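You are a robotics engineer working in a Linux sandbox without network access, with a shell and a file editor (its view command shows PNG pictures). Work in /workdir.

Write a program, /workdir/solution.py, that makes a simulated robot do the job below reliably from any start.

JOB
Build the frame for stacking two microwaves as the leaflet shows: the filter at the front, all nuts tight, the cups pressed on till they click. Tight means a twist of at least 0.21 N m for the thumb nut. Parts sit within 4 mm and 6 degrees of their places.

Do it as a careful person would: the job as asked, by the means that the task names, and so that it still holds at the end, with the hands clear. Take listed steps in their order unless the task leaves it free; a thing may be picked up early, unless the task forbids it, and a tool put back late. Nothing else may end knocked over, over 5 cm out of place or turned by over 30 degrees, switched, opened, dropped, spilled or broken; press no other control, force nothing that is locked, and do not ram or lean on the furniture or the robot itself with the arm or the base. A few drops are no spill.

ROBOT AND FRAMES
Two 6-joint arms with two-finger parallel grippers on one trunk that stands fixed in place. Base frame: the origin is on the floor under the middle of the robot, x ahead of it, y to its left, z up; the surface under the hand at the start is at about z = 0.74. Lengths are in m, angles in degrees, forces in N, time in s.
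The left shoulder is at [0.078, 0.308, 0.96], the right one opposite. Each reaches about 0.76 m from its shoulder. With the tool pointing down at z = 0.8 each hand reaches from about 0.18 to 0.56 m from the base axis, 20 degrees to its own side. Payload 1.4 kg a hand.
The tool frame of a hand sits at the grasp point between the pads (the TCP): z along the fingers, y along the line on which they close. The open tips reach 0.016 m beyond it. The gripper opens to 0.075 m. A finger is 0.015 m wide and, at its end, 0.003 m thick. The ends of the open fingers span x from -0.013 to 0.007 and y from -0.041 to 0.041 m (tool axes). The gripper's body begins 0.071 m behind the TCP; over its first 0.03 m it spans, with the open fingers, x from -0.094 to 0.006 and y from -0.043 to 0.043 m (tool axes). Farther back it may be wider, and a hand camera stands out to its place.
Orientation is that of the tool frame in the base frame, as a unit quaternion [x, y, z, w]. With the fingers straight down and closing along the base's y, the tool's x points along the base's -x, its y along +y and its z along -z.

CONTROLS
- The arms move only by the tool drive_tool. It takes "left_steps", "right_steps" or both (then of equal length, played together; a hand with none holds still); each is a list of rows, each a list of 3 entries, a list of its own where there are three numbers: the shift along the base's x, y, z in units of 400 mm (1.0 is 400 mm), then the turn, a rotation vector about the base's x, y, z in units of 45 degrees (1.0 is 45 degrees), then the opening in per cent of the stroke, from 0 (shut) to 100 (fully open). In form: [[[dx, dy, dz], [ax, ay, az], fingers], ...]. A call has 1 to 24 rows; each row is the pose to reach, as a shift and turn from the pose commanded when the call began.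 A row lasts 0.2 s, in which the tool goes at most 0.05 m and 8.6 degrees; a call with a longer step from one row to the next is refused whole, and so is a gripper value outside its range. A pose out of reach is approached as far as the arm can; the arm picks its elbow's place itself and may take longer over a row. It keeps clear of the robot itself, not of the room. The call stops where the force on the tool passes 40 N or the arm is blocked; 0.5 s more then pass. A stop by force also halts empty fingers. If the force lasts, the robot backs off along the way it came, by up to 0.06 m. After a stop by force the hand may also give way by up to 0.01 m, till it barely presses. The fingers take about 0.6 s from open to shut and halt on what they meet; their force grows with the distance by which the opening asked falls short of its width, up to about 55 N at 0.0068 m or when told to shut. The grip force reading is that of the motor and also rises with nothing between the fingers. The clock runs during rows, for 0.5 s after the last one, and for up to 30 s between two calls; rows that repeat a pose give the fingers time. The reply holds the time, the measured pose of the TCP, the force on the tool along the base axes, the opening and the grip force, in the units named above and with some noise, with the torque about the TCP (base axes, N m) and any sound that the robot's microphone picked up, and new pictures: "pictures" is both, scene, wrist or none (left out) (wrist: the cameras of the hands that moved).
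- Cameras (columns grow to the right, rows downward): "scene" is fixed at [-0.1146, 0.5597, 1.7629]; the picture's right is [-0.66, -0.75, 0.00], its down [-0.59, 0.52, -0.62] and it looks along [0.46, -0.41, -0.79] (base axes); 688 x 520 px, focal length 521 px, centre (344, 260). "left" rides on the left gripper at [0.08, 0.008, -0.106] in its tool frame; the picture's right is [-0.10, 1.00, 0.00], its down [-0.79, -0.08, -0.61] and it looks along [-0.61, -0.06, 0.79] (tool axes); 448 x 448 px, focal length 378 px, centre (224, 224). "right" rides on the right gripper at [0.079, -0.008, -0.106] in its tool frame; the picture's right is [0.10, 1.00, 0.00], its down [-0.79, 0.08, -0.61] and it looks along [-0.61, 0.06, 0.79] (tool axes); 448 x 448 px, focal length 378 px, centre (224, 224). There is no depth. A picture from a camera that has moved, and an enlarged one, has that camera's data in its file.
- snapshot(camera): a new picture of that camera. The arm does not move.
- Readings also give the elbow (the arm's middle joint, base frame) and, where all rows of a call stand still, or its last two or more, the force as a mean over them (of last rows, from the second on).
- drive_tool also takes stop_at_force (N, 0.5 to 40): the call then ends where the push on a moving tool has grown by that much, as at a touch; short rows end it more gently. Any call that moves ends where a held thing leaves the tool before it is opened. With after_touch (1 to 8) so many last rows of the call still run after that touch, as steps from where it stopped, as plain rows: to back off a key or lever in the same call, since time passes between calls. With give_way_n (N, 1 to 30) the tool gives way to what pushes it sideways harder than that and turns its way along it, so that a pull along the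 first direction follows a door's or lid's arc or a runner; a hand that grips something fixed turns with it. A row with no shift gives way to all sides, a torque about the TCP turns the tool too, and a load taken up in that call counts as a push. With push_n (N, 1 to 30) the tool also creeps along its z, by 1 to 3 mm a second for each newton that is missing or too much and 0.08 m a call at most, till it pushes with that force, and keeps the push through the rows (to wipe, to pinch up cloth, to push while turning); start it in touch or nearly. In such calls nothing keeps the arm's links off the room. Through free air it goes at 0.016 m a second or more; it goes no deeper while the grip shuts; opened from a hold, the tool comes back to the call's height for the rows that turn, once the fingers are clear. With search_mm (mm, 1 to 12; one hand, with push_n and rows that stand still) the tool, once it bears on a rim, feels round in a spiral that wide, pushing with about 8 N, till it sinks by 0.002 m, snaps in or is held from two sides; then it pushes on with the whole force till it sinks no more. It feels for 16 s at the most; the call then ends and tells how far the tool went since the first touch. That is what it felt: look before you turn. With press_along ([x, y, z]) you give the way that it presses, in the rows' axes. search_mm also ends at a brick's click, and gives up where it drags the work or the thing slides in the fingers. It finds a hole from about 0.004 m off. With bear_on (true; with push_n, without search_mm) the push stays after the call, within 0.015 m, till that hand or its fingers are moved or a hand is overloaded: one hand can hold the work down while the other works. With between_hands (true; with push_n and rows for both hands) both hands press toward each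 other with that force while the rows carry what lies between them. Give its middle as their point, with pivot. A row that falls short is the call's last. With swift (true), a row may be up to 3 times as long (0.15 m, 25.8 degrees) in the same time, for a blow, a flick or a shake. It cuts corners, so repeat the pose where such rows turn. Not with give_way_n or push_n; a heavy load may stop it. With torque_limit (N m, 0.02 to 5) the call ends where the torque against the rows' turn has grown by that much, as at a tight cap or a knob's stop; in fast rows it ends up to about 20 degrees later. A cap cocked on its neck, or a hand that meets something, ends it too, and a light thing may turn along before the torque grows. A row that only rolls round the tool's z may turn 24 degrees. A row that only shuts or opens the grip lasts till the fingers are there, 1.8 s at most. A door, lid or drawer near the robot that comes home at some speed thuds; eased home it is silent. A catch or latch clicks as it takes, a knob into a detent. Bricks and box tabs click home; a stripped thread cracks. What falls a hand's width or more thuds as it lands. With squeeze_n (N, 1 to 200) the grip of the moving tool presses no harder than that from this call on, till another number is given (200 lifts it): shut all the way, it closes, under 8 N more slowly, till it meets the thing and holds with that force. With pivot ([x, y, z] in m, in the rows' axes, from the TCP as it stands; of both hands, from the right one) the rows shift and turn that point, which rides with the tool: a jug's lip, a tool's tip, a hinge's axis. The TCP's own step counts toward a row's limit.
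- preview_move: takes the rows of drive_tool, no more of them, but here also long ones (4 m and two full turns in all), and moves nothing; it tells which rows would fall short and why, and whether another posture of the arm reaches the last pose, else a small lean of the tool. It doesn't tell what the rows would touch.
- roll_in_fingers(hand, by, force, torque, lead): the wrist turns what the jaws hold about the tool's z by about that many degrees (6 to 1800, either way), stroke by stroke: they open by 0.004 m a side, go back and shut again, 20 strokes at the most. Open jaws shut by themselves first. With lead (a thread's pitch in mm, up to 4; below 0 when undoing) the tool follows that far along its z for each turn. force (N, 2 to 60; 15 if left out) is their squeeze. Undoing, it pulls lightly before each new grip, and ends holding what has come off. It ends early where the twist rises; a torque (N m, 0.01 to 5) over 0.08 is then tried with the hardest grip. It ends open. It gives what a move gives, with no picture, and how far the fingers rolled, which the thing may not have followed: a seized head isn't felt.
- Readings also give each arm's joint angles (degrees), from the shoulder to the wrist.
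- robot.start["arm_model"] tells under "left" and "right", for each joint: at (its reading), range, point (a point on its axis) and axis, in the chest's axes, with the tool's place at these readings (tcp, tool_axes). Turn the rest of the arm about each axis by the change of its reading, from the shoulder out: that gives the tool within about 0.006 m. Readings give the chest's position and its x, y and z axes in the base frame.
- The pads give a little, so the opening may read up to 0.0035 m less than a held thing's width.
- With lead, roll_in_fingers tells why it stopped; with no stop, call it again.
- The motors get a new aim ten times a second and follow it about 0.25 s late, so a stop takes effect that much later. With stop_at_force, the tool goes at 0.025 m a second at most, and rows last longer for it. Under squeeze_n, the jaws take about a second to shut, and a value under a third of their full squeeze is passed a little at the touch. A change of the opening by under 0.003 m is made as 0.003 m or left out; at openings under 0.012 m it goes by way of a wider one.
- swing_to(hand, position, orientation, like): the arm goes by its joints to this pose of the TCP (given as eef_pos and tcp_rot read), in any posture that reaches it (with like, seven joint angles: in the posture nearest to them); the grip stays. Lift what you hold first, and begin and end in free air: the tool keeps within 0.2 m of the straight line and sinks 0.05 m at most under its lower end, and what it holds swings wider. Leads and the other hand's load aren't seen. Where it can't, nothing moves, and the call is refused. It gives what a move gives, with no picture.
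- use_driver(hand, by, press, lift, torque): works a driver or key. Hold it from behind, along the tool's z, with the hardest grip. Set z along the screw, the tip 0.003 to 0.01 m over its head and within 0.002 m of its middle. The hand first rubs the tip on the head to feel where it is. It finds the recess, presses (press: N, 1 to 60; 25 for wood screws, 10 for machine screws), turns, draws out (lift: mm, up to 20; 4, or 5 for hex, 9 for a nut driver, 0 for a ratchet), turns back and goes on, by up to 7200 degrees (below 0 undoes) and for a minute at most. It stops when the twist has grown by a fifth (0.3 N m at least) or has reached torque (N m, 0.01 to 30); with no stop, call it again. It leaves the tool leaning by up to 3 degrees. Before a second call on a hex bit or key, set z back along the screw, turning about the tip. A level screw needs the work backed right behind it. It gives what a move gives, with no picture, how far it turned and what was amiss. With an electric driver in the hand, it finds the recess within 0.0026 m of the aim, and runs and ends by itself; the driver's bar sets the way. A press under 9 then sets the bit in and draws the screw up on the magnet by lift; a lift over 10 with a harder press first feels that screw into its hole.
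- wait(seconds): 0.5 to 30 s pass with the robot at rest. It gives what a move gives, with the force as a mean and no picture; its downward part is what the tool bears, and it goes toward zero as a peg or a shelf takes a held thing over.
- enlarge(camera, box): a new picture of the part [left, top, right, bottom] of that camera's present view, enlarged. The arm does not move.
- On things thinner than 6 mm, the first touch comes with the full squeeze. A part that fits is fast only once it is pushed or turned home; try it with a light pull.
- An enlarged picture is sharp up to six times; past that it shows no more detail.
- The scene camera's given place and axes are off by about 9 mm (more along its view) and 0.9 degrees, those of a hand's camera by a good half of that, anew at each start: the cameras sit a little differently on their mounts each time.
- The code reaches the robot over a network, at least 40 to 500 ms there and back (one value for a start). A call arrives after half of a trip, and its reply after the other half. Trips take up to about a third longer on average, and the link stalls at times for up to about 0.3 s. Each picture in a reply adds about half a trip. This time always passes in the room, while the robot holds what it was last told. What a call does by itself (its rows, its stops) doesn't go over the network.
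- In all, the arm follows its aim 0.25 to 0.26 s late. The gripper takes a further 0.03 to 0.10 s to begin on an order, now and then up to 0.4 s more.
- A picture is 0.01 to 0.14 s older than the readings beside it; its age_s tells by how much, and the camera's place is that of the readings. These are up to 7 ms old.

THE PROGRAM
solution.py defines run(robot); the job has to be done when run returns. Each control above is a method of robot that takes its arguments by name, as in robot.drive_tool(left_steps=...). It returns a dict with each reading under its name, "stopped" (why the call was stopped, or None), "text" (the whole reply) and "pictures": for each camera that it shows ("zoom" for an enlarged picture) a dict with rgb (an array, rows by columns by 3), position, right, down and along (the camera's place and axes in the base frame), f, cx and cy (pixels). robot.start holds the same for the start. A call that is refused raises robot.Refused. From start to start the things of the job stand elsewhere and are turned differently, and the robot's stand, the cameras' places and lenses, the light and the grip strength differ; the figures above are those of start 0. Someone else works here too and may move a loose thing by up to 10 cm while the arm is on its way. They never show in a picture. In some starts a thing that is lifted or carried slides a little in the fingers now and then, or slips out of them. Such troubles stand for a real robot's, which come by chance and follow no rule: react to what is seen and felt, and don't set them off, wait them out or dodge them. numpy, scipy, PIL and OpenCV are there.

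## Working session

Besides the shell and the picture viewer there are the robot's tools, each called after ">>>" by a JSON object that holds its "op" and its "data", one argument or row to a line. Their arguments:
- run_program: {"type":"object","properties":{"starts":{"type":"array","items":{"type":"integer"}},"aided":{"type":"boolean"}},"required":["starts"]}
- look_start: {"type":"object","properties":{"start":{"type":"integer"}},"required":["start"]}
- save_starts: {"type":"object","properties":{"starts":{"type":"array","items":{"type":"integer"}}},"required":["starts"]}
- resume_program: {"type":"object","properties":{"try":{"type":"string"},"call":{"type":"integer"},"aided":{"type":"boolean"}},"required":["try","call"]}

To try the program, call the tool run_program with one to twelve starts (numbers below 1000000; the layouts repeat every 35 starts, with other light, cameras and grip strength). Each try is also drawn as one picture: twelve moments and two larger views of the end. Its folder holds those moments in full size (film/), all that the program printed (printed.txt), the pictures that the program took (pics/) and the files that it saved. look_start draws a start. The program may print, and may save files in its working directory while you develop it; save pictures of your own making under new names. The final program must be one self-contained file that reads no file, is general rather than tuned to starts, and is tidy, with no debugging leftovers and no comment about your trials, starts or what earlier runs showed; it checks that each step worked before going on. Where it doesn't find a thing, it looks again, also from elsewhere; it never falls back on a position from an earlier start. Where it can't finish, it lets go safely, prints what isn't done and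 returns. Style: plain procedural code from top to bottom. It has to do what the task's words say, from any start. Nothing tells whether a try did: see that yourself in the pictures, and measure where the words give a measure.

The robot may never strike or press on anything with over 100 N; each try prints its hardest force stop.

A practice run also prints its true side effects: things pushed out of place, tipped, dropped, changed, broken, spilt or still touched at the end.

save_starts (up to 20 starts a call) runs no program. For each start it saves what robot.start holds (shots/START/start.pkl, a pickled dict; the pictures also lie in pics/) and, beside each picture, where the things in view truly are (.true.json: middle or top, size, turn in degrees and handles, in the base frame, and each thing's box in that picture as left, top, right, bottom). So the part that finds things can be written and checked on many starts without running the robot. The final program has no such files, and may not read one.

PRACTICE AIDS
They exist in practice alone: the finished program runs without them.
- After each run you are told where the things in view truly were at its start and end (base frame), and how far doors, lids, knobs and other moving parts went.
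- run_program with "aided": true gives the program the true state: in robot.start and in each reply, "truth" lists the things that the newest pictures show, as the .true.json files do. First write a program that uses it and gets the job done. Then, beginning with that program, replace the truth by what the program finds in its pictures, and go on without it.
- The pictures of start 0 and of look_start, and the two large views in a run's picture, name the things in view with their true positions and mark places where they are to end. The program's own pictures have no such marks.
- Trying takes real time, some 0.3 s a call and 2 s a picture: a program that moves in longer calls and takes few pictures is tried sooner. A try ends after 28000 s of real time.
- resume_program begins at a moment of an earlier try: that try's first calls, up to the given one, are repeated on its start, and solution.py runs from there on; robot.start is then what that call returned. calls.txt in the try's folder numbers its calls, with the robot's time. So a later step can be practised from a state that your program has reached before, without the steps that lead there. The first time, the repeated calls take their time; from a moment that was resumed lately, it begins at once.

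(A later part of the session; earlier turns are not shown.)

```bash
cd /workdir && cat src/70_grasps.py src/80_handling.py
```

```text
# ---------------------------------------------------------------- choosing grasps

def grip(kind, point, yaws, bites, squeeze, turns, flips=(0,)):
    """All grasps round a point of a part, as (cost, width, tool pose), with the squeeze and the part's symmetries."""
    form, grasps = SHAPE[kind], []
    for yaw, tilt in block(yaws, np.arange(-180, 180, 7.5), (0,))[:, :2]:
        aim = shift(*np.array(point) * MM) @ pointing(yaw, tilt)
        planes = placed(form['solids'][0], inverse(aim))
        entry = min(offset / normal for normal, offset in planes[:, 2:] if normal < -1e-6)
        width = np.ptp(moved(inverse(aim), form['corners'])[:, 1])
        askew = 0 if turns is ROUND else abs((yaw + 45) % 90 - 45) / 5
        grasps += [(askew + 0.1 * rank ** 2, width, aim @ shift(z=bite * MM - entry - FINGERTIP))
                   for rank, bite in enumerate(bites)]
    return dict(point=np.array(point) * MM, grasps=grasps, squeeze=squeeze,
                twins=[turn(2, yaw) @ turn(0, flip) for yaw in turns for flip in flips])


FINGERTIP = 0.016
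ROUND, SQUARE, OBLONG = range(0, 360, 15), range(0, 360, 90), (0, 180)
GRIP = {
    'pillar': grip('pillar', (0, 0, 0), ROUND, (30, 22, 15, 10), 30, SQUARE, OBLONG),
    'nut': grip('nut', (0, 0, 2), ROUND, (12, 9, 7), 20, ROUND),
    'cup': grip('cup', (0, 0, 0), ROUND, (14, 12, 10), 4, ROUND),
    'stop': grip('stop', (0, 0, 13), ROUND, (20, 15, 11, 8), 25, OBLONG),
    'rail': grip('rail', (13, 0, 0), OBLONG, (17, 12, 9), 55, (0,)),
    **{kind: grip(kind, (0, 0, 14), OBLONG, (22, 17), 55, OBLONG) for kind in ('short vent', 'long vent', 'filter')},
}
PANELS = ('short vent', 'long vent', 'filter')
FINGER_ROOM = 0.007
# How high a part is lifted over its place before it goes down.
RISE = {'pillar': 0.095, 'rail': 0.055, 'nut': 0.04, 'cup': 0.035, 'stop': 0.035, **dict.fromkeys(PANELS, 0.075)}


def leanings(kind, pose, most, level):
    """A pose with the cost nil, and for a panel those that it can be leant into about some level, with their costs."""
    hinge = shift(z=level)
    leans = range(-most, most + 1, 3) if kind in PANELS else (0,)
    return [(abs(lean) / 4, pose @ hinge @ turn(0, lean) @ inverse(hinge)) for lean in leans]


def effort(hand, tool, rise, slack=0.0):
    """How awkward it is for an arm to hold this pose and to rise from it."""
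    steepness = math.acos(min(1.0, max(-1.0, -tool[2, 2]))) / DEG
    room = joint_room(hand, solve(hand, tool)) + 3 * slack if steepness < 75 else 0
    if room > 3.5:
        room = min(room, joint_room(hand, solve(hand, shift(z=rise) @ tool)) + 3 * slack)
    return (steepness / 40) ** 2 + (6 / room) ** 2 if room > 3.5 else math.inf


def best_pose(hand, choices, grasp, opening, scene, rise, limit=math.inf, slack=0.0):
    """Of some (cost, pose) of a part, the cheapest that the hand can hold it in; (limit, None) if none is under the limit."""
    best, balls = (limit, None), tool_balls(opening) - (0, 0, 0, 2 * MM * slack)
    rated = [(cost + effort(hand, pose @ grasp, rise, slack), pose) for cost, pose in choices if cost < limit]
    for cost, pose in sorted(rated, key=lambda entry: entry[0]):
        if cost >= best[0] - 0.05:
            break
        room = clearance(hand, solve(hand, pose @ grasp), scene, balls)
        if room > MM:
            room = min(room, clearance(hand, solve(hand, shift(z=rise) @ pose @ grasp), scene, balls))
        if room > MM and cost + (2.5 * MM / room) ** 2 < best[0]:
            best = cost + (2.5 * MM / room) ** 2, pose
    return best


def goal_choices(name, place):
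    """The poses in which a part may go to its place on the plate; a long one is best not swung round."""
    kind = BODY[name]['kind']
    twins = [where('plate') @ place @ twin for twin in GRIP[kind]['twins']]
    return [(cost + angle_between(twin, where(name)) / (20 if kind in PANELS else 900), pose)
            for twin in twins for cost, pose in leanings(kind, twin, 15, -0.022)]


def relay_choices(name, place):
    """Poses in which a small part may be put down on the plate to be taken anew, the more like its place the better."""
    kind = BODY[name]['kind']
    side = np.sign(place[1, 3])
    choices = []
    for number, rest in enumerate(RESTS[kind][:3] if kind == 'stop' else RESTS[kind][:1]):
        for yaw in range(0, 360, 30):
            for twin in GRIP[kind]['twins'][:2]:
                turned = turn(2, yaw) @ rest @ twin
                if number:
                    cost = 6 + turned[0, 2] - 0.5 * side * turned[1, 2]
                else:
                    cost = min(angle_between(turned, other) for other in GRIP[kind]['twins']) / 45
                choices += [(cost + more, where('plate') @ shift(x, side * y, 3 * MM) @ turned)
                            for more, x, y in ((0, 0.03, 0.08), (0.5, 0.0, -0.08), (0.3, -0.02, 0.13))]
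    return choices


def choose_grasp(name, hands, ends, coming=()):
    """The hand, its pose and the part's pose and width in it, for the best grasp that also serves one of the ends."""
    kind, pose = BODY[name]['kind'], where(name)
    lowest = moved(pose, SHAPE[kind]['corners'])[:, 2].min()
    starts, best = leanings(kind, pose, 48, 0.014), (math.inf, None)
    for hand in hands:
        scene = bundle(fixtures(hand, [name], float(np.clip(lowest - TABLE, 0, 0.008))) + list(coming))
        grasps = [(cost + angle_between(pose @ grasp, where(hand)) / 300, width, grasp)
                  for cost, width, grasp in GRIP[kind]['grasps'] if (pose @ grasp)[2, 2] < -0.2]
        least = [cost + min(more + effort(hand, start @ grasp, 0.06) for more, start in starts) for cost, _, grasp in grasps]
        for index in np.argsort(least):
            cost, width, grasp = grasps[index]
            if least[index] >= best[0]:
                break
            first, start = best_pose(hand, starts, grasp, width + 2 * FINGER_ROOM, scene, 0.06, best[0] - cost)
            if start is not None:
                last, end = best_pose(hand, ends, grasp, width + 0.008, scene, RISE[kind], best[0] - cost - first)
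                if end is not None:
                    best = cost + first + last, (hand, start @ grasp, inverse(grasp), width)
    dbg_log('grasp', name, len(ends), '%.1f' % best[0], best[1] and (best[1][0], 'steep %.0f' % (math.acos(-best[1][1][2, 2]) / DEG), round(best[1][3] / MM), (best[1][2][:3, 3] / MM).round(), solve(best[1][0], best[1][1]).round()))  #dbg
    return best[1]


# ---------------------------------------------------------------- picking up and putting down

def register(view):
    """Ties a picture to the plate and to what is built on it."""
    sight(view, 'plate', support=0.7)
    for name in things():
        if BODY[name]['parent'] == 'plate':
            sight(view, name, support=0.65)


def nearest(kind, point, reach=math.inf):
    """The loose part of a kind that is nearest to a point, those on the same side first; or None."""
    distances = {name: np.linalg.norm((where(name)[:3, 3] - point) * (1, 2, 0)) for name in loose(kind)}
    return min((name for name in distances if distances[name] < reach), key=distances.get, default=None)


def inspect(view, name):
    """Fits a loose part anew from a close view; gives the name that it then has."""
    kind, point = BODY[name]['kind'], where(name)[:3, 3]
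    if kind not in COLOUR:
        register(view)
        if sight(view, name) is False:
            raise Setback('a %s is not where it was' % kind)
        return name
    forget(name)
    register(view)
    review(view)
    name = nearest(kind, point, 0.06)
    if not name:
        raise Setback('a %s is not where it was' % kind)
    return name


def ends_of(name):
    """The points of a long part that go into or over something, in the room."""
    return moved(where(name), np.array(FIT[BODY[name]['kind']][0]) * MM * (1, 1, 0))


def look_over(robot, name):
    """Measures both ends of a loose long part; True if it is there."""
    found = []
    for point in ends_of(name):
        hand = 'left' if (point[1] + where(name)[1, 3]) / 2 > 0 else 'right'
        park(robot, OTHER[hand])
        view = look_from_shoulder(robot, hand, point * 0.7 + where(name)[:3, 3] * 0.3, 0.3, name)
        if view:
            register(view)
            found.append(sight(view, name))
    return any(found) and False not in found


def open_up(robot, hand):
    if ARM[hand]['grip'] < 100 and not ARM[hand]['held']:
        set_grip(robot, hand, 0.075, 0)


def move(robot, hand, tool):
    """Goes to a tool pose through free air, with the other hand out of the way if need be."""
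    q = solve(hand, tool)
    if q is None or not go(robot, hand, q):
        park(robot, OTHER[hand])
        if q is None or not go(robot, hand, q):
            raise Setback('the %s hand finds no way' % hand)


def withdraw(robot, hand, height):
    """Lifts the tool straight up as far as it can, up to a height."""
    for share in (1, 0.85, 0.7, 0.5, 0.3):
        goal = shift(z=height * share) @ where(hand)
        if joint_room(hand, solve(hand, goal)) > -1:
            return glide(robot, hand, goal, 0.012)


def in_tool_axes(inside, cov):
    """A held part's covariance in its own axes from one in the tool's axes, about the point between the fingertips."""
    carry = adjoint(inverse(inside) @ shift(z=0.008))
    return carry @ cov @ carry.T


def pick(robot, name, place, hands, relay=False):
    """Takes up a part with a grasp that serves its place, or else a relay; gives the hand that holds it."""
    kind = BODY[name]['kind']
    for attempt in range(5):
        choice = not relay and choose_grasp(name, hands, goal_choices(name, place))
        choice = choice or kind in COLOUR and choose_grasp(name, SIDE, relay_choices(name, place))
        if not choice:
            raise Setback('a %s is out of reach' % kind)
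        hand, tool, inside, width = choice
        above = shift(z=0.06) @ tool
        if attempt and np.abs(miss(hand, above, (0, 0, 0))).max() < 0.02 and angle_between(where(hand), above) < 12:
            break
        park(robot, OTHER[hand])
        open_up(robot, hand)
        move(robot, hand, above)
        name = inspect(snapshot(robot, hand), name)
    ARM[hand]['grip'] = min(100, (width + 2 * FINGER_ROOM * (3 if kind in PANELS else 1)) / 0.075 * 100)
    glide(robot, hand, shift(z=0.045) @ tool, 0.01)
    glide(robot, hand, tool, 0.008)
    hover(robot, hand, tool, [(0, 0, FINGERTIP)], 1.8 * MM, 2)
    set_grip(robot, hand, 0, 2, squeeze_n=GRIP[kind]['squeeze'])
    dbg_log('closed', name, '%.1f of %.1f' % (ARM[hand]['opening'] / MM, width / MM), ARM[hand]['squeeze'], fmt(untwist(inverse(tool) @ where(hand))))  #dbg
    if ARM[hand]['opening'] < max(0.6 * width - 2 * MM, 1.2 * MM):
        set_grip(robot, hand, width + 2 * FINGER_ROOM, 1)
        withdraw(robot, hand, 0.06)
        forget(name)
        raise Setback('the fingers missed a %s' % kind)
    inside = twist(untwist(inverse(where(hand)) @ tool) * (1, 0, 1, 0, 1, 0)) @ inside
    unsure = spread(1.5, 1, 1.2, 3, 3, 5) if kind in COLOUR else spread(3, 0.5, 3, 1, 2, 0.5)
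    put_body(name, kind, hand, inside, in_tool_axes(inside, unsure))
    ARM[hand]['held'] = name
    withdraw(robot, hand, max(0.06, RISE[kind]))
    dbg_log('lifted', (ARM[hand]['read'] - ARM[hand]['command'])[:3, 3] / MM, miss(hand, shift(z=max(0.06, RISE[kind])) @ tool, (0, 0, 0)) / MM, ARM[hand]['force'])  #dbg
    measure_held(robot, hand)
    return hand


def edge_on(view, name, fit):
    """What is left of a panel's fit when it is seen from above: only the plane through the eye and its top edge."""
    top, along = np.array([0, 0, 0.024]), np.array([1.0, 0, 0])
    ray = (inverse(fit['pose'])[:3, 3] - top) * (0, 1, 1)
    across = np.cross(along, ray)
    free = np.array([[*along, 0, 0, 0], [*ray, 0, 0, 0], [*np.cross(top, along), *along], [*np.cross(top, across), *across]])
    blur = np.linalg.inv(np.eye(6) + fit['information'] @ free.T @ free * 10)
    return dict(fit, information=blur @ fit['information'], pull=blur @ fit['pull'], surprise=0.0)


def track(view, name, shifts):
    """Measures a body that may have shifted by one of some covariances, the least first; as sight does otherwise."""
    fits = []
    for rank, cov in enumerate(shifts):
        loosen(name, cov)
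        fit = match(view, name)
        loosen(name, -cov)
        if fit and BODY[name]['kind'] in PANELS and view['camera'].split()[0] == BODY[name]['parent']:
            fit = edge_on(view, name, fit)
        if fit and fit['surprise'] < 5:
            fits.append((fit['support'] - 0.002 * fit['surprise'] ** 2 - 0.05 * rank, rank, fit))
        if not fit or fits and max(fits)[0] > 0.9 - 0.05 * rank:
            break
    if not fits:
        dbg_sight(view, name, fit, False)  #dbg
        return fit and False
    _, rank, fit = max(fits)
    dbg_sight(view, name, dict(fit, note='rank %d' % rank), fit['support'] > 0.5)  #dbg
    if fit['support'] > 0.5:
        loosen(name, shifts[rank])
        fuse(name, view['camera'], fit['pose'], fit['information'], fit['pull'])
    return bool(fit['support'] > 0.5)


def measure_held(robot, hand, view=None):
    """Makes sure that the hand still has its part, and measures it in a picture, by default the hand's own."""
    name = ARM[hand]['held']
    kind = BODY[name]['kind']
    view = view or snapshot(robot, hand)
    if ARM[hand]['opening'] < 1.2 * MM:
        ARM[hand]['held'] = None
        forget(name)
        raise Setback('a %s slipped out of the fingers' % kind)
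    register(view)
    scale = np.array([1, 0.3, 1, 1, 3, 1] if kind in COLOUR else [1, 0.1, 1, 0.2, 0.7, 0.05])
    if track(view, name, [in_tool_axes(BODY[name]['pose'], spread(*scale * mm)) for mm in (0.2, 2, 6)]) is False and kind in COLOUR:
        raise Setback('the %s in the hand cannot be made out' % kind)


def release(robot, hand, parent):
    """Lets go of a part that is borne by something else, and draws back; gives its name."""
    arm = ARM[hand]
    name = arm['held']
    attach(name, parent)
    arm['held'] = None
    relax(robot, hand)
    set_grip(robot, hand, arm['opening'] + 0.012, 1)
    loosen(name, spread(1.5, 1.5, 3, 2, 2, 3) if BODY[name]['kind'] in COLOUR else spread(1.5, 1, 5, 2, 0.7, 0.3))
    withdraw(robot, hand, 0.06)
    return name


def reachable_end(hand, choices):
    """Of some (cost, pose) for the held part, the best one, in the plate's frame; or None."""
    name = ARM[hand]['held']
    scene = bundle(fixtures(hand, floor=0.0))
    end = best_pose(hand, choices, inverse(BODY[name]['pose']), ARM[hand]['opening'] + 0.006, scene,
                    RISE[BODY[name]['kind']], slack=1.0)[1]
    return None if end is None else inverse(where('plate')) @ end


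def tool_for(hand, end, height):
    """The tool pose that holds the part at a height over an end given in the plate's frame."""
    return shift(z=height) @ where('plate') @ end @ inverse(BODY[ARM[hand]['held']]['pose'])


def set_down(robot, hand, place):
    """Puts the held small part on a free spot of the plate."""
    name = ARM[hand]['held']
    kind = BODY[name]['kind']
    end = reachable_end(hand, relay_choices(name, place))
    if end is None:
        raise Setback('there is no room to put down a %s' % kind)
    move(robot, hand, tool_for(hand, end, RISE[kind]))
    measure_held(robot, hand)
    glide(robot, hand, tool_for(hand, end, 0.003), 0.008)
    hover(robot, hand, tool_for(hand, end, 0.003), [(0, 0, 0)], 3 * MM, 2)
    nudge(robot, hand, [(0, 0, -depth * MM) for depth in (2, 4, 6, 8)])
    release(robot, hand, None)
```

```bash
cd /workdir && cat src/85_fitting.py src/87_nuts.py; cat dev/e17.py dev/harness.py dev/build.py dev/lg.sh
```

```text
# ---------------------------------------------------------------- fitting a part to its place

# For each kind: the points that must meet their counterparts, how deep they go in, and how near they must be.
FIT = {
    'pillar': ([(0, 0, -25)], 8, 0.8), 'rail': ([(-130, 0, -5), (130, 0, -5)], 30, 1.0),
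    'short vent': ([(-115, 0, -24), (115, 0, -24)], 50, 1.1), 'long vent': ([(-215, 0, -24), (215, 0, -24)], 50, 1.3),
    'filter': ([(-215, 0, -24), (215, 0, -24)], 50, 1.3),
    'cup': ([(0, 0, -9)], 7, 0.5), 'stop': ([(0, 0, -24.5)], 9, 0.6), 'nut': ([(0, 0, -7)], 20, 0.5),
}
# Where a part is tried in turn, off its place along its own axes.
TRIALS = np.array([(0, 0), (0, 0), (0, 1), (0, -1), (1, 0), (-1, 0), (0.7, 1.5), (-0.7, -1.5), (-1, 1), (1, -1)]) * MM


def on_plate(name):
    return inverse(where('plate')) @ where(name)


def twin_of(name, place):
    """The one of a place's equivalent poses that a part is nearest to."""
    own = on_plate(name)
    return min((place @ twin for twin in GRIP[BODY[name]['kind']]['twins']), key=lambda pose: angle_between(pose, own))


def key_points(name, place):
    """A part's key points in its own frame, whichever way round it goes to its place."""
    return moved(inverse(twin_of(name, place)) @ place, np.array(FIT[BODY[name]['kind']][0]) * MM)


def offsets(name, place):
    """How far a part's key points are from their places, in the plate's axes."""
    points = key_points(name, place)
    return moved(on_plate(name), points) - moved(twin_of(name, place), points)


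def is_seated(name, place):
    return np.abs(offsets(name, place)).max() < 3.5 * MM and angle_between(on_plate(name), twin_of(name, place)) < 5.5


def wiggle(robot, hand, radius):
    """Feels round in a spiral and comes back to its middle."""
    turns = np.linspace(0.1, 1, 23)
    nudge(robot, hand, [(radius * t * math.cos(18 * t), radius * t * math.sin(18 * t), 0) for t in turns] + [(0, 0, 0)], 0)


def as_built(kind, place):
    """A place, but for a panel moved to where the grooves of its two pillars really are."""
    if kind not in PANELS:
        return place
    grooves = []
    for end in moved(place, np.array(FIT[kind][0]) * MM):
        stud = shift(*np.sign(end[:2]) * (0.13, 0.23), 0.028)
        pillar = min((name for name in things() if BODY[name]['kind'] == 'pillar'),
                     key=lambda name: np.linalg.norm((on_plate(name) - stud)[:3, 3]))
        grooves.append(moved(inverse(place) @ on_plate(pillar) @ inverse(twin_of(pillar, stud)), (*end[:2], 0.053)))
    x, y, _ = grooves[1] - grooves[0]
    return place @ shift(*np.mean(grooves, axis=0)[:2]) @ turn(2, math.atan2(y, x) / DEG)


def heights(robot, hand, place):
    """How high the held part's key points are over their places; a long part is looked at by the other hand."""
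    name = ARM[hand]['held']
    if BODY[name]['kind'] not in COLOUR:
        measure_held(robot, hand, snapshot(robot, OTHER[hand]))
    dbg_log('at', (offsets(name, place) / MM).round(1).tolist(), ARM[hand]['force'])  #dbg
    return offsets(name, place)[:, 2]


def bring_over(robot, hand, place, end, bias):
    """Brings the held part to just above where it meets its place, off it by some bias in the plate's frame."""
    name = ARM[hand]['held']
    kind = BODY[name]['kind']
    _, depth, near = FIT[kind]
    glide(robot, hand, tool_for(hand, end, (depth + 20) * MM), 0.01, 0)
    glide(robot, hand, tool_for(hand, end, (depth + 11) * MM), 0.004)
    measure_held(robot, hand)
    heights(robot, hand, place)
    aim = shift(*bias) @ as_built(kind, place) @ inverse(place) @ end
    hover(robot, hand, tool_for(hand, aim, (depth + 3) * MM), moved(BODY[name]['pose'], key_points(name, place)), near * MM)


def sink(robot, hand, depth):
    nudge(robot, hand, [(0, 0, -step) for step in np.linspace(0, depth, 6)[1:]])


def lower_in(robot, hand, place, end):
    """Lets the held part into its place by a few millimetres, trying round it if need be; True if that worked."""
    name = ARM[hand]['held']
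    depth = FIT[BODY[name]['kind']][1] * MM
    lean = 0.0
    for x, y in TRIALS:
        bring_over(robot, hand, place, end, moved(place, (x + lean, y, 0)) - place[:3, 3])
        sink(robot, hand, offsets(name, place)[:, 2].max() - depth + 7 * MM)
        levels = heights(robot, hand, place) - depth
        if -4.5 * MM < levels.max() < -MM:
            sink(robot, hand, 4 * MM)
            levels = heights(robot, hand, place) - depth
        if levels.max() < -4 * MM:
            return True
        if BODY[name]['kind'] in PANELS:
            lean = float(np.clip(lean + np.clip((levels[0] - levels[-1]) / 4, -MM, MM), -2 * MM, 2 * MM))
    return False


def check_seat(view, name, place):
    """Measures a part that has been let go; if it is not in its place, it counts as loose."""
    register(view)
    found = track(view, name, [spread(0.1, 0.1, 0.1, 0.1, 0.1, 0.1), spread(2, 2, 8, 3, 2, 2)])
    dbg_log('SEATED?', name, found, (offsets(name, place) / MM).round(1).tolist(), angle_between(on_plate(name), twin_of(name, place)))  #dbg
    if not (found and is_seated(name, place)):
        attach(name, None)
        raise Setback('a %s does not sit in its place' % BODY[name]['kind'])
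    assume(name, 'plate', twin_of(name, place), spread(1, 1, 0.3, 1, 0.3, 3))


def fit_small(robot, hand, place, end):
    name = ARM[hand]['held']
    kind = BODY[name]['kind']
    move(robot, hand, tool_for(hand, end, RISE[kind]))
    measure_held(robot, hand)
    if not lower_in(robot, hand, place, end):
        withdraw(robot, hand, RISE[kind])
        raise Setback('a %s does not go in' % kind)
    sink(robot, hand, offsets(name, place)[0, 2] + 3 * MM)
    release(robot, hand, 'plate')
    check_seat(snapshot(robot, hand), name, place)
    return name


def watch_ends(robot, hand):
    """Lets the other hand measure both ends of a held long part; it stays to watch the nearer one."""
    name, observer = ARM[hand]['held'], OTHER[hand]
    shoulder = np.array([0.06, 0.3 * SIDE[observer], 0.96])
    for point in sorted(ends_of(name), key=lambda point: -np.linalg.norm(point - shoulder)):
        view = look_from_shoulder(robot, observer, point * 0.8 + where(name)[:3, 3] * 0.2 - (0, 0, 0.02), 0.27, name)
        if view:
            measure_held(robot, hand, view)


def fit_long(robot, hand, place, end):
    name = ARM[hand]['held']
    kind = BODY[name]['kind']
    depth = FIT[kind][1] * MM
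    move(robot, hand, tool_for(hand, end, RISE[kind]))
    measure_held(robot, hand)
    watch_ends(robot, hand)
    if not lower_in(robot, hand, place, end):
        withdraw(robot, hand, RISE[kind] - depth)
        raise Setback('a %s does not go in' % kind)
    lean = math.acos(min(1.0, abs(end[2, 2])))
    height = max(0.0, depth - 6 * MM - 1.5 * MM / max(lean, 1e-3))
    glide(robot, hand, tool_for(hand, end, height - 3 * MM), 0.004)
    for radius in (6 * MM, 10 * MM, 14 * MM):
        if height or heights(robot, hand, place).max() < 2.5 * MM:
            break
        wiggle(robot, hand, radius)
    release(robot, hand, 'plate')
    put_body(name, kind, 'plate', twin_of(name, place), spread(1.2, 0.7, 1, 0.7, 0.2, 0.2))
    for pillar in things():
        if BODY[pillar]['kind'] == 'pillar':
            loosen(pillar, spread(0.4, 0.4, 0, 0, 0, 1))
    check_seat(snapshot(robot, OTHER[hand]), name, place)
    return name


def find(robot, kind, place):
    """The loose part of a kind that is nearest to a place; looks for one if none is known."""
    point = (where('plate') @ place)[:3, 3]
    if kind not in COLOUR:
        return find_long(robot, kind, place)
    for scatter in (0.03, 0.06):
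        if not nearest(kind, point, 0.9):
            for hand in sorted(SIDE, key=lambda hand: -SIDE[hand] * place[1, 3]):
                if any(nearest(kind, point, 0.9) for _ in views_of_table(robot, hand, scatter)):
                    break
    name = nearest(kind, point)
    if not name:
        raise Setback('no %s is to be found' % kind)
    return name


def find_long(robot, kind, place):
    near = where('plate') @ place @ shift(y=-0.1 * np.sign((inverse(place)[:3, 3])[1]))
    name = nearest(kind, near[:3, 3], 0.6)
    for attempt in range(3):
        if name:
            if look_over(robot, name):
                return name
            near = where(name)
            forget(name)
        name = search_long(robot, kind, near, (0.2, 0.15, 40))
    raise Setback('no %s is to be found' % kind)


def install(robot, kind, place):
    """Fetches a part of a kind and fits it to a place on the plate; gives its name."""
    hands = [hand for hand in SIDE if SIDE[hand] * place[1, 3] > -0.1]
    for _ in range(8):
        try:
            hand = next((hand for hand in SIDE if ARM[hand]['held']), None)
            if not hand:
                hand = pick(robot, find(robot, kind, place), place, hands)
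            end = reachable_end(hand, goal_choices(ARM[hand]['held'], place))
            if end is None:
                set_down(robot, hand, place)
                continue
            return (fit_small if kind in COLOUR else fit_long)(robot, hand, place, end)
        except Setback as setback:
            dbg_log('SETBACK', setback)  #dbg
            dbg_setback()  #dbg
    raise Setback('a %s could not be fitted' % kind)


# ---------------------------------------------------------------- running a nut down

STROKE_STEP = 7.5
PITCH = 1.25 * MM
NUT_OPENING = 0.05
TIGHT = 0.3


def on_nut(centre, yaw, tilt):
    """The tool pose that pinches the rim of an upright nut."""
    return shift(*centre) @ shift(z=2.5 * MM) @ pointing(yaw, tilt) @ shift(3 * MM, 0, 5 * MM - FINGERTIP)


def plan_strokes(hand, name, centre):
    """The tilt of the tool and the yaws of the longest clockwise stroke round a nut."""
    scene, balls = bundle(fixtures(hand, [name], 0.0)), tool_balls(NUT_OPENING)
    facing = math.atan2(centre[1] - 0.3 * SIDE[hand], centre[0] - 0.06) / DEG
    best = (0, 0, [])
    for tilt in range(0, 46, 5):
        yaws = []
        for yaw in facing + np.arange(120, -121, -STROKE_STEP):
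            low, high = (solve(hand, on_nut(centre + (0, 0, z), yaw, tilt)) for z in (0, 0.015))
            free = min(joint_room(hand, low), joint_room(hand, high)) > 5 and clearance(hand, low, scene, balls) > 0
            yaws = yaws + [yaw] if free else []
            spare = max(0, len(yaws) - 23)
            stroke = yaws[spare // 2:][:23]
            best = max(best, (len(stroke) + 0.01 * spare - abs(tilt - 15) / 8, tilt, stroke))
    if len(best[2]) < 5:
        raise Setback('a nut is out of reach')
    return best[1:]


def sweep(robot, hand, centre, yaws, tilt, **options):
    postures = [solve(hand, on_nut(centre, yaw, tilt)) for yaw in yaws]
    return send(robot, {hand: commands(hand, postures, 1.0)}, 1, **options)


def held_twist(robot, hand, centre):
    """Turns on a little, and gives the twist that the nut then stands against."""
    arm = ARM[hand]
    send(robot, {hand: [shift(*centre) @ turn(2, -degrees) @ shift(*-centre) @ arm['command'] for degrees in range(1, 8)]}, 2)
    twists = [arm['twist']]
    for _ in range(2):
        call(robot, 'wait', seconds=0.5)
        twists.append(arm['twist'])
    dbg_log('twist', twists, ARM[hand]['opening'] / MM, ARM[hand]['squeeze'])  #dbg
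    return np.mean(twists)


def tighten(robot, hand, name, place):
    """Runs a nut that stands on its thread down to its seat, and on till it is tight."""
    arm = ARM[hand]
    seat = (where('plate') @ place)[:3, 3]
    tilt, yaws = plan_strokes(hand, name, seat)
    dbg_log('strokes', tilt, len(yaws))  #dbg
    advance = PITCH * (yaws[0] - yaws[-1]) / 360
    height, trim = offsets(name, place)[0, 2], np.zeros(3)
    set_grip(robot, hand, NUT_OPENING, 0)
    move(robot, hand, on_nut(seat + (0, 0, 0.03), yaws[0], tilt))
    glide(robot, hand, on_nut(seat + (0, 0, height), yaws[0], tilt), 0.005)
    for stroke in range(int(0.016 / advance)):
        if stroke % 4 == 0:
            view = snapshot(robot, hand)
            register(view)
            if track(view, name, [spread(0.3, 0.3, 2, 1, 1, 0)]):
                height = offsets(name, place)[0, 2]
            seat = (where('plate') @ place)[:3, 3]
        centre = seat + (0, 0, max(height, 0))
        off = miss(hand, on_nut(centre, yaws[0], tilt), (0, 0, FINGERTIP))
        trim = np.clip(trim - 0.7 * off, -6 * MM, 6 * MM)
        if np.abs(off).max() > 2.5 * MM:
            hover(robot, hand, on_nut(centre, yaws[0], tilt), [(0, 0, FINGERTIP)], 1.5 * MM, 2)
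        set_grip(robot, hand, 0, 0, squeeze_n=16 if height > 2 * MM else 42)
        reply = sweep(robot, hand, centre - (0, 0, 2 * MM), yaws[1:], tilt, torque_limit=0.12 if height > 2 * MM else 0.25)
        dbg_log('stroke', stroke, '%.1f' % (height / MM), (off / MM).round(1), '%.1f' % (arm['opening'] / MM), arm['squeeze'], arm['twist'], arm['force'])  #dbg
        if (reply['stopped'] or arm['twist'] > 0.1) and arm['opening'] > 0.02:
            set_grip(robot, hand, 0, 1, squeeze_n=42)
            if held_twist(robot, hand, centre) > TIGHT:
                relax(robot, hand)
                set_grip(robot, hand, NUT_OPENING, 0)
                withdraw(robot, hand, 0.04)
                return
        set_grip(robot, hand, NUT_OPENING, 0)
        height -= advance
        back = [yaw for yaw in yaws[::-1] if yaw >= min(yaws, key=lambda yaw: angle_between(pointing(yaw, tilt), where(hand)))]
        sweep(robot, hand, centre + trim - (0, 0, advance), back[1:] or back, tilt)
    withdraw(robot, hand, 0.04)
    raise Setback('a nut does not get tight')


def run(robot):
    resumed(robot)
    try:
        hand = 'left'
        for x in (-0.18, 0.18):
            place = shift(x, 0.23, 0.0725)
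            pick(robot, find(robot, 'cup', place), place, ['left']); name = ARM[hand]['held']
            end = reachable_end(hand, goal_choices(name, place))
            move(robot, hand, tool_for(hand, end, RISE['cup'])); measure_held(robot, hand)
            bring_over(robot, hand, place, end, (0, 0, 0)); checkpoint(robot, 'cupover')
            for d in (4, 3, 3, 3):
                sink(robot, hand, d * MM); heights(robot, hand, place)
            measure_held(robot, hand); heights(robot, hand, place)
            release(robot, hand, 'plate')
            view = snapshot(robot, hand); register(view); track(view, name, [spread(0.1, 0.1, 0.1, 0.1, 0.1, 0.1), spread(2, 2, 5, 5, 5, 2)]); log('left at', offsets(name, place) / MM, angle_between(on_plate(name), twin_of(name, place)))
            set_grip(robot, hand, 0, 1, squeeze_n=30)
            tip = np.array([-0.001, 0, FINGERTIP]); top = moved(where(name), (0, 0, 0.009))
            att = where(hand).copy(); att[:3, 3] = 0
            goal = shift(*top) @ att @ shift(*-tip)
            glide(robot, hand, shift(z=0.006) @ goal, 0.006); hover(robot, hand, shift(z=0.003) @ goal, [tip], 1 * MM)
            for d in (4, 4, 4, 4):
                sink(robot, hand, d * MM); log('tip', (miss(hand, goal, tip) / MM).round(1), ARM[hand]['force'])
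            for F in (3, 6, 9, 12, 16, 20, 24, 28):
                r = press(robot, hand, tip, np.array([0, 0, -F])); log('press', F, (miss(hand, goal, tip) / MM).round(1), ARM[hand]['force'], ((ARM[hand]['read'] - ARM[hand]['command'])[:3, 3] / MM).round())
                if 'click' in r['text'] or r['stopped']: break
            relax(robot, hand); withdraw(robot, hand, 0.05); open_up(robot, hand); loosen(name, spread(1, 1, 4, 3, 3, 1))
            try: check_seat(snapshot(robot, hand), name, place)
            except Setback as e: log(e)
    except Exception:
        log(traceback.format_exc())
# ---- development harness
import os, pickle, time, json, copy, traceback
np.set_printoptions(precision=4, suppress=True, linewidth=220)
DBG = dict(n=0, t=0.0, view=None, views=0, calls=[], t0=time.time(), truth={})
def log(*a):
    with open('log.txt', 'a') as f: print('[%d %.0fs]' % (DBG['n'], DBG['t']), *a, file=f)
def fmt(six): return '(%s | %s)' % (' '.join('%.2f' % v for v in six[:3] / MM), ' '.join('%.2f' % v for v in six[3:] / DEG))
def state():
    n = max(b['columns'].stop for b in BODY.values())
    return copy.deepcopy(dict(BODY=BODY, ARM=ARM, cov=FILTER['cov'][:n, :n][np.triu_indices(n)], used=n, free=FILTER['free'], JOB=globals().get('JOB')))
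def restore(s):
    s = copy.deepcopy(s); n = s['used']
    for t, k in ((BODY, 'BODY'), (ARM, 'ARM')): t.clear(); t.update(s[k])
    C = np.zeros((SIZE, SIZE)); C[np.triu_indices(n)] = s['cov']; C = C + C.T - np.diag(np.diag(C))
    FILTER.clear(); FILTER.update(cov=C, free=s['free'])
    if s.get('JOB') is not None and 'JOB' in globals(): JOB.clear(); JOB.update(s['JOB'])
def dbg_call(control, arguments, reply):
    DBG['n'] += 1; DBG['t'] = reply.get('t', DBG['t'])
    tr = reply.get('truth')
    if tr: DBG['truth'] = tr
    if 'left_eef_pos' in reply:
        rec = dict(n=DBG['n'], t=DBG['t'], control=control, args=arguments, text=reply['text'] if reply['stopped'] or control != 'wait' else '',
                   arms={h: dict(q=a['q'], read=a['read'], command=a['command'], force=a['force'], torque=reply[h + '_wrist_torque'], opening=a['opening'], squeeze=a['squeeze'], held=a['held']) for h, a in ARM.items()})
        with open('calls.pkl', 'ab') as f: pickle.dump(rec, f)
    odd = [l for l in reply['text'].split('\n') if not re_reading(l)]
    if reply.get('stopped') or (odd and control not in ('snapshot', 'enlarge', 'preview_move')): log('  REPLY', control, reply.get('stopped'), odd)
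def re_reading(l): return not l.strip() or l.split(':')[0].strip() in ('t', 'chest position', 'chest axes', 'truth') or l.startswith(('left_', 'right_')) or 'joints allow a turn' in l
def dbg_view(view):
    if 'id' not in view:
        view['id'] = '%04d' % DBG['n']; os.makedirs('v', exist_ok=True)
        pickle.dump(dict(state=state(), camera=view['camera'], f=view['f'], centre=view['centre'], png=cv2.imencode('.png', view['rgb'])[1]), open('v/%s.pkl' % view['id'], 'wb'))
def dbg_sight(view, name, fit, found):
    dbg_view(view)
    if not fit: return
    d = untwist(inverse(inverse(where(view['camera'])) @ where(name)) @ fit['pose'])
    log('  see', view['id'], view['camera'][:5], name, 'OK ' if found else 'BAD', 'sup %.2f n %d sur %.1f' % (fit['support'], fit['count'], fit['surprise']), fmt(d), fit.get('note', ''))
    with open('v/%s.fit' % view['id'], 'ab') as f: pickle.dump(dict(name=name, kind=BODY[name]['kind'], found=found, **fit), f)
def checkpoint(robot, tag):
    call(robot, 'wait', seconds=0.5); os.makedirs('ck', exist_ok=True)
    pickle.dump(dict(state=state(), n=DBG['n'], t=DBG['t']), open('ck/%04d_%s.pkl' % (DBG['n'], tag.replace(' ', '_')), 'wb')); log('CHECKPOINT', tag, 'real %.0f' % (time.time() - DBG['t0']))
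def resumed(robot):
    if robot.start.get('t', 0) < 0.2: return False
    import glob
    for f in sorted(glob.glob('/workdir/runs/*/ck/*.pkl'), reverse=True):
        if int(os.path.basename(f)[:4]) != int(open('/workdir/dev/resume.txt').read().split()[1]) or open('/workdir/dev/resume.txt').read().split()[0] not in f: continue
        c = pickle.load(open(f, 'rb')); restore(c['state']); DBG['n'] = c['n']; DBG['t'] = c['t']; take_readings(robot.start)
        log('RESUMED', f, c['t'], robot.start['t']); return True
    raise RuntimeError('no checkpoint')
def truths(name, src=None):
    tr = DBG['truth'] if src is None else src
    tr = tr['things'] if isinstance(tr, dict) else tr
    return [t for t in tr if t['name'] == name]
def dbg_log(*a): log(*a)
def dbg_hover(hand, goal, off): log('   hover', (off / MM).round(1).tolist(), '%.2f' % angle_between(where(hand), goal))
def dbg_parts():
    log('PARTS', [len(loose(k)) for k in COLOUR], '; '.join('%s %s T%.0f' % (n, (where(n)[:3, 3] / MM).round().astype(int).tolist(), math.degrees(math.acos(min(1, where(n)[2, 2])))) for n in sorted(things())))
DBG['setbacks'] = 0; DBG['max_setbacks'] = 99
def dbg_setback():
    DBG['setbacks'] += 1
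    if DBG['setbacks'] > DBG['max_setbacks']: raise RuntimeError('too many setbacks')
import sys, glob, re
parts = sorted(glob.glob('/workdir/src/*.py'))
src = ''.join(open(p).read() for p in parts)
if sys.argv[1] == 'final':
    src = re.sub(r',\n\s+dbg=\(.*\)\)  #dbg\n', ')\n', src)
    src = ''.join(l for l in src.splitlines(True) if not l.rstrip().endswith('#dbg')).rstrip() + '\n'
else:
    src += open('/workdir/dev/harness.py').read()
    for extra in sys.argv[1:]:
        if extra != 'dev': src += '\n' + open('/workdir/dev/' + extra + '.py').read()
open('/workdir/solution.py', 'w').write(src); compile(src, 'solution.py', 'exec'); print(len(src.splitlines()), 'lines')
#!/bin/bash
# lg.sh run from to [pattern of see lines to keep]
d=$(ls -d /workdir/runs/$1* | head -1)
awk -v a=${2:-0} -v b=${3:-99999} -v p="${4:-NOTHING}" '{n=substr($1,2)+0} /^\[/{keep=(n>=a&&n<=b)} keep&&($3!="see"||$0~p)&&($3!="hover"||"hover"~p){print}' $d/log.txt | sed 's/  */ /g; s/array//g; s/\([0-9]\.[0-9][0-9]\)[0-9]*/\1/g' | cut -c1-150
```

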